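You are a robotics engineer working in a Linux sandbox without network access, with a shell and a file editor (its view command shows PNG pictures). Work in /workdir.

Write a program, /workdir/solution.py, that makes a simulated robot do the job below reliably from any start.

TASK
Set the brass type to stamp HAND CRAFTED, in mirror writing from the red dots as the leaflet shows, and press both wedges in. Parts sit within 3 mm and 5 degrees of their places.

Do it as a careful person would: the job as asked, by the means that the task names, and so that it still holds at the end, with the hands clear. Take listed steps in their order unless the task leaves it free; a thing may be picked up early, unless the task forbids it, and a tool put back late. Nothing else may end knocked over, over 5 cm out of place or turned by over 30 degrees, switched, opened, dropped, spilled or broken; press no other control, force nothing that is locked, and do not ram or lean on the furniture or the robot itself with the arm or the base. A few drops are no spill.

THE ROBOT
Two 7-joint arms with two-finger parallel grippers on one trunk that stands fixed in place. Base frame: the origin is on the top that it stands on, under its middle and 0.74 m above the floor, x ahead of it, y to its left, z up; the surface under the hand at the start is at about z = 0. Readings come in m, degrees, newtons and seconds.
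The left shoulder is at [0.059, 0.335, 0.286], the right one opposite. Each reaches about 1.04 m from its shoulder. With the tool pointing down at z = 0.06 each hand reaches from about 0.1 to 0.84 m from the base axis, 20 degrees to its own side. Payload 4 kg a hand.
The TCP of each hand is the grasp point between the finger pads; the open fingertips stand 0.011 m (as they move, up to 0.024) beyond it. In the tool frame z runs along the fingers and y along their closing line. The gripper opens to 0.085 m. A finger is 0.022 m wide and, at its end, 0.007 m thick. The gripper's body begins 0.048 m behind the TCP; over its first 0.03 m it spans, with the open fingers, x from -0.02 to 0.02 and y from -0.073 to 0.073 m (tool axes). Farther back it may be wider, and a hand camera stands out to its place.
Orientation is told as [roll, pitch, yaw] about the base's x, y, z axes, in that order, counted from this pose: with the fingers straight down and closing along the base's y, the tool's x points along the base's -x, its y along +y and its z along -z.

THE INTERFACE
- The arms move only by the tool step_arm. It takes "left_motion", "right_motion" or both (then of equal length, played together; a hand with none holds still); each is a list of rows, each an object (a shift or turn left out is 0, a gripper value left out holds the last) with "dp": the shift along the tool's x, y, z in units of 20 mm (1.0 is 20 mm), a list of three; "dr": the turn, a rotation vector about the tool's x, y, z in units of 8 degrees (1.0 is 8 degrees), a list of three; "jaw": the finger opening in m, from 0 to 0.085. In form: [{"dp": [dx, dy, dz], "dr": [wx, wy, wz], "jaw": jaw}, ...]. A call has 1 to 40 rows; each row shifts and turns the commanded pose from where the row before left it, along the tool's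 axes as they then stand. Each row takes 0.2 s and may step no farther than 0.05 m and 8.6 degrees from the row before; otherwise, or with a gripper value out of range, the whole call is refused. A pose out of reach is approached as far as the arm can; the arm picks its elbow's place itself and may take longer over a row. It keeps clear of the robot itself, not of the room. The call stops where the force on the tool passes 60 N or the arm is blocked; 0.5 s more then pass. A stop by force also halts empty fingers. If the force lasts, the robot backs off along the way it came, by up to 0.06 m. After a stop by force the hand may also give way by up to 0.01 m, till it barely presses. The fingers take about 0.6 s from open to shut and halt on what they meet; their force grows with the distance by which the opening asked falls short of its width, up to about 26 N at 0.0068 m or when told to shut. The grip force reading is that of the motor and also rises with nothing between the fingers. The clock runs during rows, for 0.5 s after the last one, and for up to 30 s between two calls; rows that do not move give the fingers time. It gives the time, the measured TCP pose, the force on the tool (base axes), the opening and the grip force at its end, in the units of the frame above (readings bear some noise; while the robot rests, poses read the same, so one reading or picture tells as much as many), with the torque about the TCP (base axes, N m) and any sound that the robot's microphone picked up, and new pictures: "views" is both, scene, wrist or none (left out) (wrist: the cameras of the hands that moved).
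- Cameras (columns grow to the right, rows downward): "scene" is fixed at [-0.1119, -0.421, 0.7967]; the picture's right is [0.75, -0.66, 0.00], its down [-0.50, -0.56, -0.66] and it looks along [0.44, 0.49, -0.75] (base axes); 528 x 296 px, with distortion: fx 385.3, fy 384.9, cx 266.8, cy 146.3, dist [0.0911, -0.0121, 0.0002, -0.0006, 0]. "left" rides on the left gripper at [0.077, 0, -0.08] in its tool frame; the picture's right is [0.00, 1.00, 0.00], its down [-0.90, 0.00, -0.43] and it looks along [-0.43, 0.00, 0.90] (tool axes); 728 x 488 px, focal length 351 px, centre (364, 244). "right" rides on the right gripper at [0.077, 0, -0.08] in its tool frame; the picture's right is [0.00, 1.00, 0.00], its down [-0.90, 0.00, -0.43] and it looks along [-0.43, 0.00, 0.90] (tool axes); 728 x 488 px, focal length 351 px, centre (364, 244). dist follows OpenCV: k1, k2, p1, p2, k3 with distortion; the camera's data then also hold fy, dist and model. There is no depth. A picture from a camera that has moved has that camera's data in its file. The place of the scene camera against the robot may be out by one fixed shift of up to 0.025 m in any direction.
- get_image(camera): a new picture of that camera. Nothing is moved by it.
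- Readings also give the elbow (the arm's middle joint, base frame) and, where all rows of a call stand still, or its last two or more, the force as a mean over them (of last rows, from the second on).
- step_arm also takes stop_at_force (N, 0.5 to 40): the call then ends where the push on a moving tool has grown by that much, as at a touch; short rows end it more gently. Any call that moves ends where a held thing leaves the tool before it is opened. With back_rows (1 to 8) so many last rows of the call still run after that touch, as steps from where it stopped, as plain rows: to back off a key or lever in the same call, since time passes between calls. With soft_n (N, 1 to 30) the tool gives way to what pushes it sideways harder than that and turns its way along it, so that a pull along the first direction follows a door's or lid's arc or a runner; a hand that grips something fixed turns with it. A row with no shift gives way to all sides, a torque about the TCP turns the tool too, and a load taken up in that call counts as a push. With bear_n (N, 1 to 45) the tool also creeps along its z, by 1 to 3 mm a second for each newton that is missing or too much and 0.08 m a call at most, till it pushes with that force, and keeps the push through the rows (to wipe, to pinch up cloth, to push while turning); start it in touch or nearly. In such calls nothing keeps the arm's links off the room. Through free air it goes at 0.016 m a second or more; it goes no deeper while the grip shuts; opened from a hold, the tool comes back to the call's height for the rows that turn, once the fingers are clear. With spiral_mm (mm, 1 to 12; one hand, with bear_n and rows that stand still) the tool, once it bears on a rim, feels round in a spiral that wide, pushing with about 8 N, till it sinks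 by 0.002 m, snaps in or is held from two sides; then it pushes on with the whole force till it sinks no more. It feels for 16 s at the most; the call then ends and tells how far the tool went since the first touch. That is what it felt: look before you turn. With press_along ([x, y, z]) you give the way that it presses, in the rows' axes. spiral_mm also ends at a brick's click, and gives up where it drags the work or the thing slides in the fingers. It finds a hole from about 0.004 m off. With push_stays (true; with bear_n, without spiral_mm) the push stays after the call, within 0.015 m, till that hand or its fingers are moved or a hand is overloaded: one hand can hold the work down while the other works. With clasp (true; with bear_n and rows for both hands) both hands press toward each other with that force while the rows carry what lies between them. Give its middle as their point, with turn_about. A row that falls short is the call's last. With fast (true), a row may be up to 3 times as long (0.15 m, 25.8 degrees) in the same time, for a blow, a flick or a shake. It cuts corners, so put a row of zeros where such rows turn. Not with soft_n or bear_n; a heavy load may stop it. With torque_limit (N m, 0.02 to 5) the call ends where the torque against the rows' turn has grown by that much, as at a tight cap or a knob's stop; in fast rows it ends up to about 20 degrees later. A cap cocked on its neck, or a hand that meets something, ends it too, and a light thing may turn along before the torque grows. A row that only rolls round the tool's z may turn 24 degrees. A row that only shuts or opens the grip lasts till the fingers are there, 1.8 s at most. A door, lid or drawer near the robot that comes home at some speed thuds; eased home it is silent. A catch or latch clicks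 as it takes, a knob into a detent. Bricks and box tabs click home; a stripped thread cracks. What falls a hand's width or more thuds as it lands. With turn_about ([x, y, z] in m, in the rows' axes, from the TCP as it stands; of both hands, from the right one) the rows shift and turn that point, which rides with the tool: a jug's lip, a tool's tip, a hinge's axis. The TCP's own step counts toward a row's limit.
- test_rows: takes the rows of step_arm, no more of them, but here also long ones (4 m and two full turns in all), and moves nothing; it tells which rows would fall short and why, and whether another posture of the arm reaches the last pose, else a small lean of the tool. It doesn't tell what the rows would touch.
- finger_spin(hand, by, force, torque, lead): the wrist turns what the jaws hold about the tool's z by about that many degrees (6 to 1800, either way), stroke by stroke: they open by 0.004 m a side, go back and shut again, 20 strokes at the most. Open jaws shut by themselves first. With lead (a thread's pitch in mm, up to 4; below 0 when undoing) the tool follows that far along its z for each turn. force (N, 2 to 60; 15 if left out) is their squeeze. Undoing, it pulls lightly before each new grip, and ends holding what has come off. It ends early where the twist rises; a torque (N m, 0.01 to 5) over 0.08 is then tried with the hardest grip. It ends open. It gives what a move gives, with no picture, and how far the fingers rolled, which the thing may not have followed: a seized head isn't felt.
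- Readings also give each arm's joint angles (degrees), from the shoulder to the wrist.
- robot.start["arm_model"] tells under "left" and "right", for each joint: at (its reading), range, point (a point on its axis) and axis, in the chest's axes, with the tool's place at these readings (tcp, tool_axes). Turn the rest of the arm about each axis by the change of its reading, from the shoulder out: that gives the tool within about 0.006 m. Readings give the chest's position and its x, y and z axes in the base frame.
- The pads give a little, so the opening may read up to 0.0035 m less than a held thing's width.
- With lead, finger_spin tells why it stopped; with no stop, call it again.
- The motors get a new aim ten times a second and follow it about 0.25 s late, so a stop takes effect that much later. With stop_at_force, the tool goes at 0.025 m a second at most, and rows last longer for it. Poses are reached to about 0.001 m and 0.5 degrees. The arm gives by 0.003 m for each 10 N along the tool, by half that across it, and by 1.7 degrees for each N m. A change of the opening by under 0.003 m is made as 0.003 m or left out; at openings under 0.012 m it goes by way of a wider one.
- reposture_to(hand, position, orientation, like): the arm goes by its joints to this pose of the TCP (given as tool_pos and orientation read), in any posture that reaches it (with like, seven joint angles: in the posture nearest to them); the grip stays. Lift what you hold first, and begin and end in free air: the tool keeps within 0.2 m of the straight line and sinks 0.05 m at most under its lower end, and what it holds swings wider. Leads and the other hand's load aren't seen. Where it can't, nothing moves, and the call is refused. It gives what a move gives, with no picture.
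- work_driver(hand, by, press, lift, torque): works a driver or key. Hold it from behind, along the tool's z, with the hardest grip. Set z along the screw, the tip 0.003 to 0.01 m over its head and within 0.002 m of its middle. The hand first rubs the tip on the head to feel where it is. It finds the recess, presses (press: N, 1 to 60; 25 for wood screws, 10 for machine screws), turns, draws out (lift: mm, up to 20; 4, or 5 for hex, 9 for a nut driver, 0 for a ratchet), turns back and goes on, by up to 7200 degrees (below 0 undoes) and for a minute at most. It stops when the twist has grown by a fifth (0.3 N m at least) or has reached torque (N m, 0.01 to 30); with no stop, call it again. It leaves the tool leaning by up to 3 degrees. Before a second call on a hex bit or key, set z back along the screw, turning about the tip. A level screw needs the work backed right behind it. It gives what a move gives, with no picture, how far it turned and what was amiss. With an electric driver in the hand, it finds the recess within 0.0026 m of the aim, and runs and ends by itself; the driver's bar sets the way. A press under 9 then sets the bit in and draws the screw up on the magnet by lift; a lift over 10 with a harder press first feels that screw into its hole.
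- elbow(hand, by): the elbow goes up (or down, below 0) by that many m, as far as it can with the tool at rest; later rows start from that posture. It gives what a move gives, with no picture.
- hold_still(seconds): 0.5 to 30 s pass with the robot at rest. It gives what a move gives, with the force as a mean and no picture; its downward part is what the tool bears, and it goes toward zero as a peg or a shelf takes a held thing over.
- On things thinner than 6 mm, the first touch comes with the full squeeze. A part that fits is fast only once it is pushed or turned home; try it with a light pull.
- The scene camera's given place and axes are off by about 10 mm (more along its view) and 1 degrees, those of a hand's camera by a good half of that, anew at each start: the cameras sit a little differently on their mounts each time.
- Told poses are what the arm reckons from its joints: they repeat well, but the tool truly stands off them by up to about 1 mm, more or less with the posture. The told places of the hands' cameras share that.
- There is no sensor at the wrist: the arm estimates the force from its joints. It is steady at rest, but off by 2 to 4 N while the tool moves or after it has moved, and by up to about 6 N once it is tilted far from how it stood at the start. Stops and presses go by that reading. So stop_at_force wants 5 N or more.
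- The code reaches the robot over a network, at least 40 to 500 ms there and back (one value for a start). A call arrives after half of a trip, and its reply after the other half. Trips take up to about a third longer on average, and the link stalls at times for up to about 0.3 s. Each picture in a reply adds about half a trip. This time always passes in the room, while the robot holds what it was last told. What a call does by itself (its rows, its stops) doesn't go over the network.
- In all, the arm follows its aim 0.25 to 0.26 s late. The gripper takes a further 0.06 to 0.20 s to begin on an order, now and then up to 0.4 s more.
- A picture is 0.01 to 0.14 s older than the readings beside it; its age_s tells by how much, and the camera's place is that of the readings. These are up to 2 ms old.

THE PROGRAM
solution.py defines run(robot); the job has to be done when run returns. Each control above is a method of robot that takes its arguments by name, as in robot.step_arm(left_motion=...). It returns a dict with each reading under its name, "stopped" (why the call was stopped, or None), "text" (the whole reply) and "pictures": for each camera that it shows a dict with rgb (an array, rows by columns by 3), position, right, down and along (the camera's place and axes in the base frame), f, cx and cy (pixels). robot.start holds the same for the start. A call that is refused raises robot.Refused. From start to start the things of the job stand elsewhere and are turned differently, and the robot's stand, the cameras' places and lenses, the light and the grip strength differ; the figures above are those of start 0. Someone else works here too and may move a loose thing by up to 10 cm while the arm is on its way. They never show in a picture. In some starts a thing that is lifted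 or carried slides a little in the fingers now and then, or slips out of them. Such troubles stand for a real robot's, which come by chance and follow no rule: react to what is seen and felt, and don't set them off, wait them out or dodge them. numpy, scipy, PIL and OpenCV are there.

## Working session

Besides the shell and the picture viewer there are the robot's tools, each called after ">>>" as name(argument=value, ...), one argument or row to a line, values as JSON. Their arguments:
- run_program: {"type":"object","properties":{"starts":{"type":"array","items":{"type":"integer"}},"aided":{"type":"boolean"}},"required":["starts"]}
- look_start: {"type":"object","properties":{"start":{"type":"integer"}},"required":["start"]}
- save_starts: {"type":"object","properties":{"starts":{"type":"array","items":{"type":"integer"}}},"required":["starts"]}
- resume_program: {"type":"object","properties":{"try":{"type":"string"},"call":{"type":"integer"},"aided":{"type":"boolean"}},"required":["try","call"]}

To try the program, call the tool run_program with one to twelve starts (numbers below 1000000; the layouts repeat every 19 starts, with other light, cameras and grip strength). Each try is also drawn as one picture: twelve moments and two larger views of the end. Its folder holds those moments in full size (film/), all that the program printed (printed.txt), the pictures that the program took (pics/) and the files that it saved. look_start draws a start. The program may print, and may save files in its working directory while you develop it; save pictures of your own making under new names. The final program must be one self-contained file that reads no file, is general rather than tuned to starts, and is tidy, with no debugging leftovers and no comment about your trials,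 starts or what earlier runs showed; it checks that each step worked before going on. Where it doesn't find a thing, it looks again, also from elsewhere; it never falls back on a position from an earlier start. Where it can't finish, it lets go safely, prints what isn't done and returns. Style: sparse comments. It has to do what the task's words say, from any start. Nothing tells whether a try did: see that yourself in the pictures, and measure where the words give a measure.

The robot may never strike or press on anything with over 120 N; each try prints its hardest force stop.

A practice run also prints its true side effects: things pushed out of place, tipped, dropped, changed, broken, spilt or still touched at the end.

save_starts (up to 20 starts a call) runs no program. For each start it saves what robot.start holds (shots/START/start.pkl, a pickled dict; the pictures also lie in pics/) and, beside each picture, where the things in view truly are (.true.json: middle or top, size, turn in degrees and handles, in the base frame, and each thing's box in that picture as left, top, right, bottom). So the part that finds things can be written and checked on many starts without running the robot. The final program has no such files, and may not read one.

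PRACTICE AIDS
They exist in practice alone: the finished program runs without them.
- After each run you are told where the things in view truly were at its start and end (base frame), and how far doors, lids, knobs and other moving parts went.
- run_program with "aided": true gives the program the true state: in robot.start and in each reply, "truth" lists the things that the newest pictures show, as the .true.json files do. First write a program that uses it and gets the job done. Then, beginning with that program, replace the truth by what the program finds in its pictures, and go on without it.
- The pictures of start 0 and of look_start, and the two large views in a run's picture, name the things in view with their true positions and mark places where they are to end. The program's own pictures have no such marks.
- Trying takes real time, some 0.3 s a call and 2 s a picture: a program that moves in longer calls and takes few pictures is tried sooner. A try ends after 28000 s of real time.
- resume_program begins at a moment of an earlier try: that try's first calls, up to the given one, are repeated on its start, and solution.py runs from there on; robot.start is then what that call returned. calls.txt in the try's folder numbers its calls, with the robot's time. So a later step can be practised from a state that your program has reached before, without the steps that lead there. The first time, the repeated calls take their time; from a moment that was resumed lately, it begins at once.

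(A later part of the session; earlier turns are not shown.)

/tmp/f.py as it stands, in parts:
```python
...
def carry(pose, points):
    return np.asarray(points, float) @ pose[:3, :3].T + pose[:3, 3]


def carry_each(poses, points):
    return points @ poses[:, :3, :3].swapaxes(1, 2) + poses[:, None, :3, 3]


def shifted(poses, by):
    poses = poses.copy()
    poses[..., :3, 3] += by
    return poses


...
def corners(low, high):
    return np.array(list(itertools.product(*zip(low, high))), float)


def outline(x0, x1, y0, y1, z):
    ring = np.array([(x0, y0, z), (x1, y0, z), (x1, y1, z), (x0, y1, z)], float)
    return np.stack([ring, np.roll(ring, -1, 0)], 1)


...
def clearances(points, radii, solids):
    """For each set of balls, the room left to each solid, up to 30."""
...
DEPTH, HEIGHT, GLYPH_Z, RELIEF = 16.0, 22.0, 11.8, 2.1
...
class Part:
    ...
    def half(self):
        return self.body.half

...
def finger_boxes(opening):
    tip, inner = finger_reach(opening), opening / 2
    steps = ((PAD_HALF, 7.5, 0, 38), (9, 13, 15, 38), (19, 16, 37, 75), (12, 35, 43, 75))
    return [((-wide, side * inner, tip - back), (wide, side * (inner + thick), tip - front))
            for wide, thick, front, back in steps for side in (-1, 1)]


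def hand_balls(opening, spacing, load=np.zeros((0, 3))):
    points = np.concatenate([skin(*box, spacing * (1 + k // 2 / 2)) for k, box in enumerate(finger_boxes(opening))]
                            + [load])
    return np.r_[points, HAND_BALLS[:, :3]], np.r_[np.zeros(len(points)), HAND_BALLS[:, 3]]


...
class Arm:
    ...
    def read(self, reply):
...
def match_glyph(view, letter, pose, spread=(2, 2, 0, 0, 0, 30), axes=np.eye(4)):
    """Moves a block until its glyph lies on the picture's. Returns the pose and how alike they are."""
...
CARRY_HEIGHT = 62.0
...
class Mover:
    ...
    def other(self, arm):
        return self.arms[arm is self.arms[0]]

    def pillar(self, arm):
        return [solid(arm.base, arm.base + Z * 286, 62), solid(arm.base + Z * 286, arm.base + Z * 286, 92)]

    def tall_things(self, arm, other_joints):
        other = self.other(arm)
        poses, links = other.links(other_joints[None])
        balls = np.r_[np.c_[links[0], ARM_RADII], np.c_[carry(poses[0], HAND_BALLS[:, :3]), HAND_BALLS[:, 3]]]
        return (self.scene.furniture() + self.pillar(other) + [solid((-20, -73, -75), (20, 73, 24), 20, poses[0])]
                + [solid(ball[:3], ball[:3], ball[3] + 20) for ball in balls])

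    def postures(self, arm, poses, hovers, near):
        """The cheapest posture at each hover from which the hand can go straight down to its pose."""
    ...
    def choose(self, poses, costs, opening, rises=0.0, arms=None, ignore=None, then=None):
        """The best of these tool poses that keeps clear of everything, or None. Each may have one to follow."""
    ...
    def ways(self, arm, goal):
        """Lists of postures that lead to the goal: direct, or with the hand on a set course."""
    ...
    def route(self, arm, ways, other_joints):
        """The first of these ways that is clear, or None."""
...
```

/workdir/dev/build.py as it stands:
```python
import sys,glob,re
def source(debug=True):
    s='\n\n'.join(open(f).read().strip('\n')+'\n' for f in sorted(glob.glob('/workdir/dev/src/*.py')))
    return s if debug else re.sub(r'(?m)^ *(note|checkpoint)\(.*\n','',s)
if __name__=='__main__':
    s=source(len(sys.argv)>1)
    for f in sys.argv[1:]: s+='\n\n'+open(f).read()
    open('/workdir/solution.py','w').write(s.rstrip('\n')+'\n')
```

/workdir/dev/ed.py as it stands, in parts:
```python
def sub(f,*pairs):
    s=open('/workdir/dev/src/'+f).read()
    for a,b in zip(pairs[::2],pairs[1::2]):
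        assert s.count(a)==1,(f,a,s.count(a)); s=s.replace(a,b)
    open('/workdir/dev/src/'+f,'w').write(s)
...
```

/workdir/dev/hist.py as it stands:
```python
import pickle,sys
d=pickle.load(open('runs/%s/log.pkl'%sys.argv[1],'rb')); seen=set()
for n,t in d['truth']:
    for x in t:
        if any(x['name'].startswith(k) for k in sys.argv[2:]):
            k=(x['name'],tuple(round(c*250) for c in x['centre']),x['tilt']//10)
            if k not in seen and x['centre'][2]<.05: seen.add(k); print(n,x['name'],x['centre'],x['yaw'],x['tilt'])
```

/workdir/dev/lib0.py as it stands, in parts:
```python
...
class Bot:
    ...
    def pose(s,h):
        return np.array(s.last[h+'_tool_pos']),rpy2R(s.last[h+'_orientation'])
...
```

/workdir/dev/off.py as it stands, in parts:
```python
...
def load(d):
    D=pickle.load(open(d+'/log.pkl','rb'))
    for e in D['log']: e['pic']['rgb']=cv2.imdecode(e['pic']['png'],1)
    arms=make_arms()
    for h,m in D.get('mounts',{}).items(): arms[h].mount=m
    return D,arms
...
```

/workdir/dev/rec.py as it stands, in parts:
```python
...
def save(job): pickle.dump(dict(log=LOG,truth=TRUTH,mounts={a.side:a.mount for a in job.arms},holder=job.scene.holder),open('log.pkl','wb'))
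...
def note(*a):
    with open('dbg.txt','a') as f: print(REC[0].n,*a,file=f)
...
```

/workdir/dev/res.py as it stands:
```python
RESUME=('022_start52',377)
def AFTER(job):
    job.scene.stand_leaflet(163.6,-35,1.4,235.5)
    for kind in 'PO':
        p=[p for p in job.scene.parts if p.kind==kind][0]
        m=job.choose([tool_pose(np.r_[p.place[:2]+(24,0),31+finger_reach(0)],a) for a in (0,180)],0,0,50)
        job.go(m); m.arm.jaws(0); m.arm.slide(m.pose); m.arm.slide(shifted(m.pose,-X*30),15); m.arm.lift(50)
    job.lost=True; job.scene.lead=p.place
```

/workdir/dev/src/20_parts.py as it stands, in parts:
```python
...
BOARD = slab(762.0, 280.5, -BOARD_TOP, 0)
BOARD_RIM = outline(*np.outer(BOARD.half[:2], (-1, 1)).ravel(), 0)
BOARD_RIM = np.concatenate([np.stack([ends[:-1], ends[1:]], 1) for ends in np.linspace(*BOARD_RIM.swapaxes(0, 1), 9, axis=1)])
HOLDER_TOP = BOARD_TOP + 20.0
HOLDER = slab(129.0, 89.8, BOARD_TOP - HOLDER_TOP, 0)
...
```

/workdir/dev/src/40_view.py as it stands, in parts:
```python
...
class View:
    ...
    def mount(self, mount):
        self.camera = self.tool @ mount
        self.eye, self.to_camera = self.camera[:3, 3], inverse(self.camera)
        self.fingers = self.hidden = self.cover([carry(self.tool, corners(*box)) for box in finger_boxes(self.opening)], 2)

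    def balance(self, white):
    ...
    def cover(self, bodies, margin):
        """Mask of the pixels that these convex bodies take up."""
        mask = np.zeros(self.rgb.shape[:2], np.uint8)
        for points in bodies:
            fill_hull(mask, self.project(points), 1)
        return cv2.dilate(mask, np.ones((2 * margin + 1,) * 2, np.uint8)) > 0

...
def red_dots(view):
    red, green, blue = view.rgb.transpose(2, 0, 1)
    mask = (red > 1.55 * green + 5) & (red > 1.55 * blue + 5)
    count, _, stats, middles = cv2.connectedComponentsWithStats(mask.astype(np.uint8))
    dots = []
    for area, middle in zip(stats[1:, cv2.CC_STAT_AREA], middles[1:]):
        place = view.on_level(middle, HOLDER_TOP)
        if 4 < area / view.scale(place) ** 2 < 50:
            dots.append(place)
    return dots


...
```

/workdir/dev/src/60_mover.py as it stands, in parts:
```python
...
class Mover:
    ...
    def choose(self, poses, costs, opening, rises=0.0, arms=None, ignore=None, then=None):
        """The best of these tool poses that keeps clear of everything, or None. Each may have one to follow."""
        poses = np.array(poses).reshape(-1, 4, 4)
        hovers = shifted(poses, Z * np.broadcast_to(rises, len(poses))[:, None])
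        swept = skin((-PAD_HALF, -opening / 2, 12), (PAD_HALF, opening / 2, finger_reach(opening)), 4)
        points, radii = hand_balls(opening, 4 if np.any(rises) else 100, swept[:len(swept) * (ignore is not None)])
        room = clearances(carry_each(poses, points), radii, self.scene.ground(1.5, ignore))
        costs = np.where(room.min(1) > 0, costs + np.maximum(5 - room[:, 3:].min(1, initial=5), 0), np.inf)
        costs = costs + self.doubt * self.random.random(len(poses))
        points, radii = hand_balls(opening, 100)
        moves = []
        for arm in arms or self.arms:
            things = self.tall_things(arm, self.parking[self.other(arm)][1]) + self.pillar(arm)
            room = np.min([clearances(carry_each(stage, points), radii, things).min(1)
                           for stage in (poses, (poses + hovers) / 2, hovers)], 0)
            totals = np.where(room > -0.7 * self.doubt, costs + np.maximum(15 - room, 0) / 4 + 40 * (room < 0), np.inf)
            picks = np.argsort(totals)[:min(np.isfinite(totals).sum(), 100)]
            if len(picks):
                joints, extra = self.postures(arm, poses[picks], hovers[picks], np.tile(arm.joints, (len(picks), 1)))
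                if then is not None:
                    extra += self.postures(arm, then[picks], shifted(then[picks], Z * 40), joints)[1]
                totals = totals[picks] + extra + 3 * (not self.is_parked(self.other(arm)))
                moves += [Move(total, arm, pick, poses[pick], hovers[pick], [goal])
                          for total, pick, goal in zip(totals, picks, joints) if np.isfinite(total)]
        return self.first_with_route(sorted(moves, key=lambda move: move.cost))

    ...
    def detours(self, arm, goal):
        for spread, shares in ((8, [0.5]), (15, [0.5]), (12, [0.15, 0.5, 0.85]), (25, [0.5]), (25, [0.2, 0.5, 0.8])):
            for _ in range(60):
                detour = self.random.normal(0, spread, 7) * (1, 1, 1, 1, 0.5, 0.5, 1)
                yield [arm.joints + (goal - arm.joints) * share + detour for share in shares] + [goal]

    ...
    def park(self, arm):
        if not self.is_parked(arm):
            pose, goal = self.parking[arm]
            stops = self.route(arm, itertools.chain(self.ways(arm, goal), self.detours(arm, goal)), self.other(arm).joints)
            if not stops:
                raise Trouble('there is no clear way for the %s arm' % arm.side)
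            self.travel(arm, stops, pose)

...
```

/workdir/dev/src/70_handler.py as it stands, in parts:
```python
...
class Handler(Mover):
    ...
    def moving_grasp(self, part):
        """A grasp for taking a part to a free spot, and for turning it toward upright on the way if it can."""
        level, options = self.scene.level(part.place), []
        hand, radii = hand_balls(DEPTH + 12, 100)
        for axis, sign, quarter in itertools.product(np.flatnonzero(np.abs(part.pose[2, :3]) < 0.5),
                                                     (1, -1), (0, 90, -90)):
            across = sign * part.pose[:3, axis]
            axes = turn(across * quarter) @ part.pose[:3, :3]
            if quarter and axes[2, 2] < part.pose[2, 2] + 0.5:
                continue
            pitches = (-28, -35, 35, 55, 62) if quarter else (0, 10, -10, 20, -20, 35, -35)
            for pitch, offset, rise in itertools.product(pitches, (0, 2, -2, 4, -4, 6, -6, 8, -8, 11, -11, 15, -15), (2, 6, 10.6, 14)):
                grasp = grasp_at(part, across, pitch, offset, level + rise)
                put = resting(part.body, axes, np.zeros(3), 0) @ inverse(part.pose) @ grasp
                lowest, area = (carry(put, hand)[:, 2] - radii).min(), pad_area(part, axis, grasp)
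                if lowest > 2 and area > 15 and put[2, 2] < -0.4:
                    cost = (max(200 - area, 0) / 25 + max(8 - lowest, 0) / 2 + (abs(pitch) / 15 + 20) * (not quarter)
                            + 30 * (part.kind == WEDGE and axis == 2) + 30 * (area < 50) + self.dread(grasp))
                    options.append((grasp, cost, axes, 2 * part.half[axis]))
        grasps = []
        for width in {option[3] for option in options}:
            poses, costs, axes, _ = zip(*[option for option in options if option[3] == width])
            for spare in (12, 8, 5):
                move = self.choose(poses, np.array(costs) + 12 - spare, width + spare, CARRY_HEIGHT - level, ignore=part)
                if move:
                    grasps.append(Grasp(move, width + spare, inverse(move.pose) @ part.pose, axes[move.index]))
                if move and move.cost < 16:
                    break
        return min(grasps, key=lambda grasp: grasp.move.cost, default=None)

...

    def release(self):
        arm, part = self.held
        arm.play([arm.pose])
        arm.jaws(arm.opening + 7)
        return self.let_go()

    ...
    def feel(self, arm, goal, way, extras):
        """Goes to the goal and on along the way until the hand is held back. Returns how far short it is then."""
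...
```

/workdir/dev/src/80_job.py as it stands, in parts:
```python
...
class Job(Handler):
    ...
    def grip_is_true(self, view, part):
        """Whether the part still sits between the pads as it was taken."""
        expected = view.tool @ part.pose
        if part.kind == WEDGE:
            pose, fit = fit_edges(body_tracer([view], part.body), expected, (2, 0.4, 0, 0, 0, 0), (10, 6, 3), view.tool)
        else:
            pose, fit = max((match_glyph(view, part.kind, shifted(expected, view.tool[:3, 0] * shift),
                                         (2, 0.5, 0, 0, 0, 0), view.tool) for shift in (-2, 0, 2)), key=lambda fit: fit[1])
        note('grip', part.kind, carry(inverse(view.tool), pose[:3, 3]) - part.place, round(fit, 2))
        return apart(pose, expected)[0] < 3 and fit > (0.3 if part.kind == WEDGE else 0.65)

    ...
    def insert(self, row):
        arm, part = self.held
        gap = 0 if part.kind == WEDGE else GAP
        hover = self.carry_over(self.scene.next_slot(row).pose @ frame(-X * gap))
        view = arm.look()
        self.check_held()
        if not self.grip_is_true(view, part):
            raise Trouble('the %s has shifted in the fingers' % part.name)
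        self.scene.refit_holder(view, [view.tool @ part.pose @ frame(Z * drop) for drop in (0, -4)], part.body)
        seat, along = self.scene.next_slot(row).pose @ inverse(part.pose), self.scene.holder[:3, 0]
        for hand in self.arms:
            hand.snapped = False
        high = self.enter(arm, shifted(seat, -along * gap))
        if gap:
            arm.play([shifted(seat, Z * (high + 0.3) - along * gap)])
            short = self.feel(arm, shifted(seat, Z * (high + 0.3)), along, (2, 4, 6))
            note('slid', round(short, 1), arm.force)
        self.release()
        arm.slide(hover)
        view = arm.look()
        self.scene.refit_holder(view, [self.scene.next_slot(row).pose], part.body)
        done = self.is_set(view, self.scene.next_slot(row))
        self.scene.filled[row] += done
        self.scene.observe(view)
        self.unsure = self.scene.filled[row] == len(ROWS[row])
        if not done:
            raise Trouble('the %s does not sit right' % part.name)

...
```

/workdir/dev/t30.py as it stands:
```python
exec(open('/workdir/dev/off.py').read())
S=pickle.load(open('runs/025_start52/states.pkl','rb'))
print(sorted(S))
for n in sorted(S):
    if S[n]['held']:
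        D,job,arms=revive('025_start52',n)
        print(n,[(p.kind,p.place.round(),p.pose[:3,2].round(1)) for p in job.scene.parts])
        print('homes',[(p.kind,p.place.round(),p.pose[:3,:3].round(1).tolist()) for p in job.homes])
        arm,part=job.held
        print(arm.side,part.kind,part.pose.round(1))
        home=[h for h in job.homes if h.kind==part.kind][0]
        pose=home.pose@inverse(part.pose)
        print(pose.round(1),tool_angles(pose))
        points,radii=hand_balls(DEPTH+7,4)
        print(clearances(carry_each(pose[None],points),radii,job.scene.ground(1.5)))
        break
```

```bash
cd /workdir && cat >> dev/t30.py <<'E'
rise=CARRY_HEIGHT + part.half[2] - home.pose[2, 3]
print(rise)
poses=pose[None]; hovers=shifted(poses,Z*rise)
points, radii = hand_balls(DEPTH+7, 100)
things = job.tall_things(arm, job.parking[job.other(arm)][1]) + job.pillar(arm)
for st in (poses,hovers): print(clearances(carry_each(st,points),radii,things).round())
print(job.postures(arm,poses,hovers,arm.joints[None]))
print(job.choose([pose],0,DEPTH+7,rise,[arm]))
print(arm.joints,arm.pose[:3,3],job.doubt)
j,c=job.postures(arm,poses,hovers,arm.joints[None])
print(job.route(arm,job.ways(arm,j[0]),job.parking[job.other(arm)][1]))
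E
python3 dev/t30.py | tail -12; sed -n 1,30p runs/025_start52/dbg.txt
```

```text
[[   0.    -1.     0.   340.1]
 [  -1.    -0.     0.  -149.6]
 [   0.     0.    -1.    49.2]
 [   0.     0.     0.     1. ]] [90.26  0.    0.  ]
[[23.76 11.76 30.   30.   24.7  30.   30.   30.   30.   30.   30.   30.   30.   30.   30.   30.   30.   30.   30.   30.   30.  ]]
49.999999999999986
[[30. 30. 30. 30. 30. 30. 30. 30. 30. 30.  9. 30. 30. 30. 30. 30. 30. 30. 30. 30. 30. 30. 30. 30. 30. 30. 30. 30. 30. 30. 30. 30. 30.]]
[[ 30.  30.  30.  30.  30.  30.  30.  30.  30.  30. -16.  30.  30.  30.  30.  30.  30.  30.  30.  30.  30.  30.  30.  30.  30.  30.  30.  30.  30.  30.  30.  30.  30.]]
(array([[59.57, 44.58,  0.  , 79.63,  0.01, 55.8 , 30.16]]), array([0.96]))
None
[63.1 38.5 -1.4 92.4  1.1 49.1  1.4] [ 277.4 -119.4   99.7] 2
[array([59.57, 44.58,  0.  , 79.63,  0.01, 55.8 , 30.16])]
387 ---- t 671.7 [7, 8] 1 cpu 0
390 holder seen [0.2 0. ] False
394 press 69.9 0.0 False [-0.4  0.3 -0. ]
395 press 67.6 0.3 False [ 0.3 -0.5 -0. ]
396 press 67.4 5.3 False [ 0.2 -0.3 -0. ]
397 press 67.4 12.6 False [ 0.2 -0.4 -0. ]
398 press 67.2 21.2 False [ 0.2 -0.3 -0. ]
399 press 67.10000000000001 28.1 False [ 0.3 -0.3 -0. ]
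400 press 67.10000000000001 33.9 False [ 0.3 -0.3 -0. ]
401 press 67.10000000000001 40.1 False [ 0.2 -0.1 -0. ]
402 press 67.0 47.0 False [ 0.3 -0.1 -0. ]
405 holder [ 0.1 -0.1  0. ] 0.91
405 wood 0.07195068
405 set wedge 0.68 [-0.2  0.1 -0.2] True
405 ---- t 702.9 [7, 8] 2 cpu 1
408 holder seen False False
408 study brass [ 322.3 -107.9   20. ] [-1.  0.  0.] fit 0.81 0.31
408 inspected P ('brass', array([ 322.3, -107.9,   20. ]), array([-1.,  0.,  0.]), 0.81)
423 ---- t 735.8 [7, 8] 2 cpu 6
430 holder seen False False
430 inspected P ('O', array([ 400.5, -145.5,   23. ]), array([0., 0., 1.]), 0.94)
430 ---- t 748.3 [7, 8] 2 cpu 6
437 holder seen False False
437 study brass [ 322.4 -156.1   20. ] [-1.  0.  0.] fit 0.73 0.23
437 inspected P ('brass', array([ 322.4, -156.1,   20. ]), array([-1.,  0.,  0.]), 0.73)
451 ---- t 789.3 [7, 8] 2 cpu 10
458 holder seen [2.3 0.6] False
458 inspected P ('P', array([ 280.3, -125.4,   23. ]), array([0., 0., 1.]), 0.98)
463 TROUBLE the place for the letter P cannot be reached
463 ---- t 810.4 [7, 8] 2 cpu 11
```

```bash
cd /workdir && cp -r dev/src dev/src_bak6 && cat > /tmp/e1.py <<'E'
exec(open('/workdir/dev/ed.py').read())
sub('60_mover.py',
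"""        points, radii = hand_balls(opening, 100)
        moves = []
""","""        points, radii = hand_balls(opening, 100)
        moves, later = [], [] if then is None else [then, shifted(then, Z * 40)]
""",
"for stage in (poses, (poses + hovers) / 2, hovers)], 0)","for stage in (poses, (poses + hovers) / 2, hovers, *later)], 0)",
"""                if then is not None:
                    extra += self.postures(arm, then[picks], shifted(then[picks], Z * 40), joints)[1]
""","""                if later:
                    extra += self.postures(arm, *(stage[picks] for stage in later), joints)[1]
""",
"""            stops = self.route(arm, itertools.chain(self.ways(arm, goal), self.detours(arm, goal)), self.other(arm).joints)
""","""            ways = itertools.chain(self.ways(arm, goal), self.detours(arm, goal))
            stops = self.route(arm, ways, self.other(arm).joints)
""")
sub('20_parts.py',
"""BOARD_RIM = outline(*np.outer(BOARD.half[:2], (-1, 1)).ravel(), 0)
BOARD_RIM = np.concatenate([np.stack([ends[:-1], ends[1:]], 1) for ends in np.linspace(*BOARD_RIM.swapaxes(0, 1), 9, axis=1)])
""","""BOARD_RIM = np.concatenate([np.linspace((a, a + (b - a) / 8), (b - (b - a) / 8, b), 8)
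                            for a, b in outline(*np.outer(BOARD.half[:2], (-1, 1)).ravel(), 0)])
""")
sub('40_view.py',
"""        self.fingers = self.hidden = self.cover([carry(self.tool, corners(*box)) for box in finger_boxes(self.opening)], 2)
""","""        self.fingers = self.cover([carry(self.tool, corners(*box)) for box in finger_boxes(self.opening)], 2)
        self.hidden = self.fingers
""",
"count, _, stats, middles = cv2.connectedComponentsWithStats(mask.astype(np.uint8))","stats, middles = cv2.connectedComponentsWithStats(mask.astype(np.uint8))[2:]")
sub('70_handler.py',
"""            for pitch, offset, rise in itertools.product(pitches, (0, 2, -2, 4, -4, 6, -6, 8, -8, 11, -11, 15, -15), (2, 6, 10.6, 14)):
""","""            offsets = (0, 2, -2, 4, -4, 6, -6, 8, -8, 11, -11, 15, -15)
            for pitch, offset, rise in itertools.product(pitches, offsets, (2, 6, 10.6, 14)):
""",
"""                move = self.choose(poses, np.array(costs) + 12 - spare, width + spare, CARRY_HEIGHT - level, ignore=part)
""","""                totals = np.array(costs) + 12 - spare
                move = self.choose(poses, totals, width + spare, CARRY_HEIGHT - level, ignore=part)
""",
"""    def release(self):
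        arm, part = self.held
""","""    def release(self):
        arm = self.held[0]
""")
sub('80_job.py',
"""            short = self.feel(arm, shifted(seat, Z * (high + 0.3)), along, (2, 4, 6))
            note('slid', round(short, 1), arm.force)
""","""            self.feel(arm, shifted(seat, Z * (high + 0.3)), along, (2, 4, 6))
            note('slid', round((seat - arm.pose)[:3, 3] @ along, 1), arm.force)
""",
"""            pose, fit = max((match_glyph(view, part.kind, shifted(expected, view.tool[:3, 0] * shift),
                                         (2, 0.5, 0, 0, 0, 0), view.tool) for shift in (-2, 0, 2)), key=lambda fit: fit[1])
""","""            starts = [shifted(expected, view.tool[:3, 0] * shift) for shift in (-2, 0, 2)]
            pose, fit = max((match_glyph(view, part.kind, start, (2, 0.5, 0, 0, 0, 0), view.tool) for start in starts),
                            key=lambda trial: trial[1])
""")
E
python3 - <<'E'
import sys; sys.path.insert(0,'/workdir/dev')
from build import source
g={}; exec(source(),g); import numpy as np; np.save('/tmp/rim.npy',g['BOARD_RIM'])
E
python3 /tmp/e1.py && python3 - <<'E'
import sys; sys.path.insert(0,'/workdir/dev')
from build import source
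g={}; exec(source(),g); import numpy as np; a=np.load('/tmp/rim.npy'); print(a.shape,g['BOARD_RIM'].shape,np.abs(a-g['BOARD_RIM']).max())
E
python3 dev/build.py && python3 dev/lint.py; python3 dev/build.py dev/rec.py dev/res.py
```

```text
(32, 2, 3) (32, 2, 3) 0.0
undefined set()
once []
long [] lines 1696
```

>>> resume_program(
  try="022_start52",
  call=377,
  aided=true,
)

```text
start 52: the program ran to its end; ended at 859 s after 107 calls; force stops 0; side effects: none; picture: runs/026_start52/film.png
truly, at the start (base frame, m): diamond type block middle [0.438, 0.199, 0.023], turned -2.0 degrees; letter h type block middle [0.423, -0.295, 0.023], turned -58.0 degrees; letter a type block middle [0.2, 0.063, 0.011], turned 24.0 degrees; letter n type block middle [0.332, -0.266, 0.023], turned 136.0 degrees; letter d type block middle [0.209, -0.113, 0.011], turned 157.0 degrees; diamond type block middle [0.251, 0.197, 0.023], turned 136.0 degrees; letter c type block middle [0.404, 0.226, 0.023], turned -84.0 degrees; letter r type block middle [0.48, -0.221, 0.023], turned -59.0 degrees; letter a type block middle [0.443, 0.105, 0.023], turned -54.0 degrees; letter f type block middle [0.274, 0.089, 0.023], turned -135.0 degrees; letter t type block middle [0.431, -0.071, 0.023], turned -178.0 degrees; letter e type block middle [0.4, 0.176, 0.023], turned -103.0 degrees; letter d type block middle [0.39, 0.13, 0.023], turned 93.0 degrees; locking wedge middle [0.313, 0.005, 0.018], turned 6.0 degrees; locking wedge middle [0.294, 0.161, 0.018], turned 58.0 degrees; letter b type block middle [0.34, 0.282, 0.023], turned -90.0 degrees
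truly, at the end (base frame, m): diamond type block middle [0.403, -0.029, 0.034], turned -90.0 degrees; letter h type block middle [0.402, -0.012, 0.034], turned -90.0 degrees; letter a type block middle [0.358, -0.004, 0.034], turned -90.0 degrees; letter n type block middle [0.402, 0.015, 0.034], turned 90.0 degrees; letter d type block middle [0.359, 0.047, 0.034], turned -90.0 degrees; diamond type block middle [0.403, 0.044, 0.034], turned 90.0 degrees; letter c type block middle [0.359, -0.031, 0.034], turned -90.0 degrees; letter r type block middle [0.358, -0.018, 0.034], turned -90.0 degrees; letter a type block middle [0.403, 0.001, 0.034], turned -90.0 degrees; letter f type block middle [0.359, 0.009, 0.034], turned -90.0 degrees; letter t type block middle [0.359, 0.021, 0.034], turned -90.0 degrees; letter e type block middle [0.359, 0.034, 0.034], turned -90.0 degrees; letter d type block middle [0.403, 0.028, 0.034], turned -90.0 degrees; locking wedge middle [0.402, 0.061, 0.033], turned -90.0 degrees; locking wedge middle [0.358, 0.061, 0.033], turned 90.0 degrees; letter p type block middle [0.339, -0.156, 0.023], turned -90.0 degrees
Both rows are set and wedged.
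```

```bash
cd /workdir; grep -v "holder seen\|press" runs/026_start52/dbg.txt | tail -30; python3 dev/hist.py 026_start52 'letter o' 'letter p' | tail -20; python3 dev/build.py dev/rec.py
```

```text
387 ---- t 671.7 [7, 8] 1 cpu 1
405 holder [-0.2 -0.6  0. ] 0.81
405 wood 0.07187553
405 set wedge 0.65 [-0.5 -0.4 -1.5] True
405 ---- t 702.6 [7, 8] 2 cpu 1
408 study brass [ 322.5 -108.    20. ] [-1.  0.  0.] fit 0.79 0.28
408 inspected P ('brass', array([ 322.5, -108. ,   20. ]), array([-1.,  0.,  0.]), 0.79)
423 ---- t 734.5 [7, 8] 2 cpu 5
427 inspected P ('O', array([ 400.4, -165.3,   23. ]), array([0., 0., 1.]), 0.96)
427 ---- t 745.4 [7, 8] 2 cpu 6
429 study brass [ 322.4 -156.    20. ] [-1.  0.  0.] fit 0.68 0.17
429 inspected P ('brass', array([ 322.4, -156. ,   20. ]), array([-1.,  0.,  0.]), 0.68)
444 ---- t 790.8 [7, 8] 2 cpu 9
450 inspected P ('P', array([279.8, -65.3,  23. ]), array([0., 0., 1.]), 0.99)
462 ---- t 823.3 [7, 8] 2 cpu 9
465 inspected P ('P', array([ 339.3, -156. ,   23. ]), array([0., 0., 1.]), 0.99)
465 ---- t 826.4 [7, 8] 2 cpu 10
467 inspected O ('O', array([ 400.6, -164.6,   23. ]), array([0., 0., 1.]), 0.96)
480 ---- t 848.5 [7, 8] 2 cpu 11
483 inspected O ('O', array([ 339.6, -109.3,   23. ]), array([0., 0., 1.]), 0.97)
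378 letter p type block [0.34, -0.156, 0.023] -90.0 0
381 letter p type block [0.322, -0.156, 0.02] -90.0 90
383 letter o type block [0.34, -0.108, 0.023] -90.0 0
386 letter o type block [0.322, -0.108, 0.02] -90.0 90
418 letter o type block [0.4, -0.165, 0.043] 54.0 0
419 letter o type block [0.4, -0.165, 0.023] 54.0 0
440 letter p type block [0.28, -0.065, 0.043] -18.0 0
441 letter p type block [0.28, -0.065, 0.023] -18.0 0
457 letter p type block [0.34, -0.156, 0.043] -90.0 0
476 letter o type block [0.34, -0.109, 0.043] 90.0 0
```

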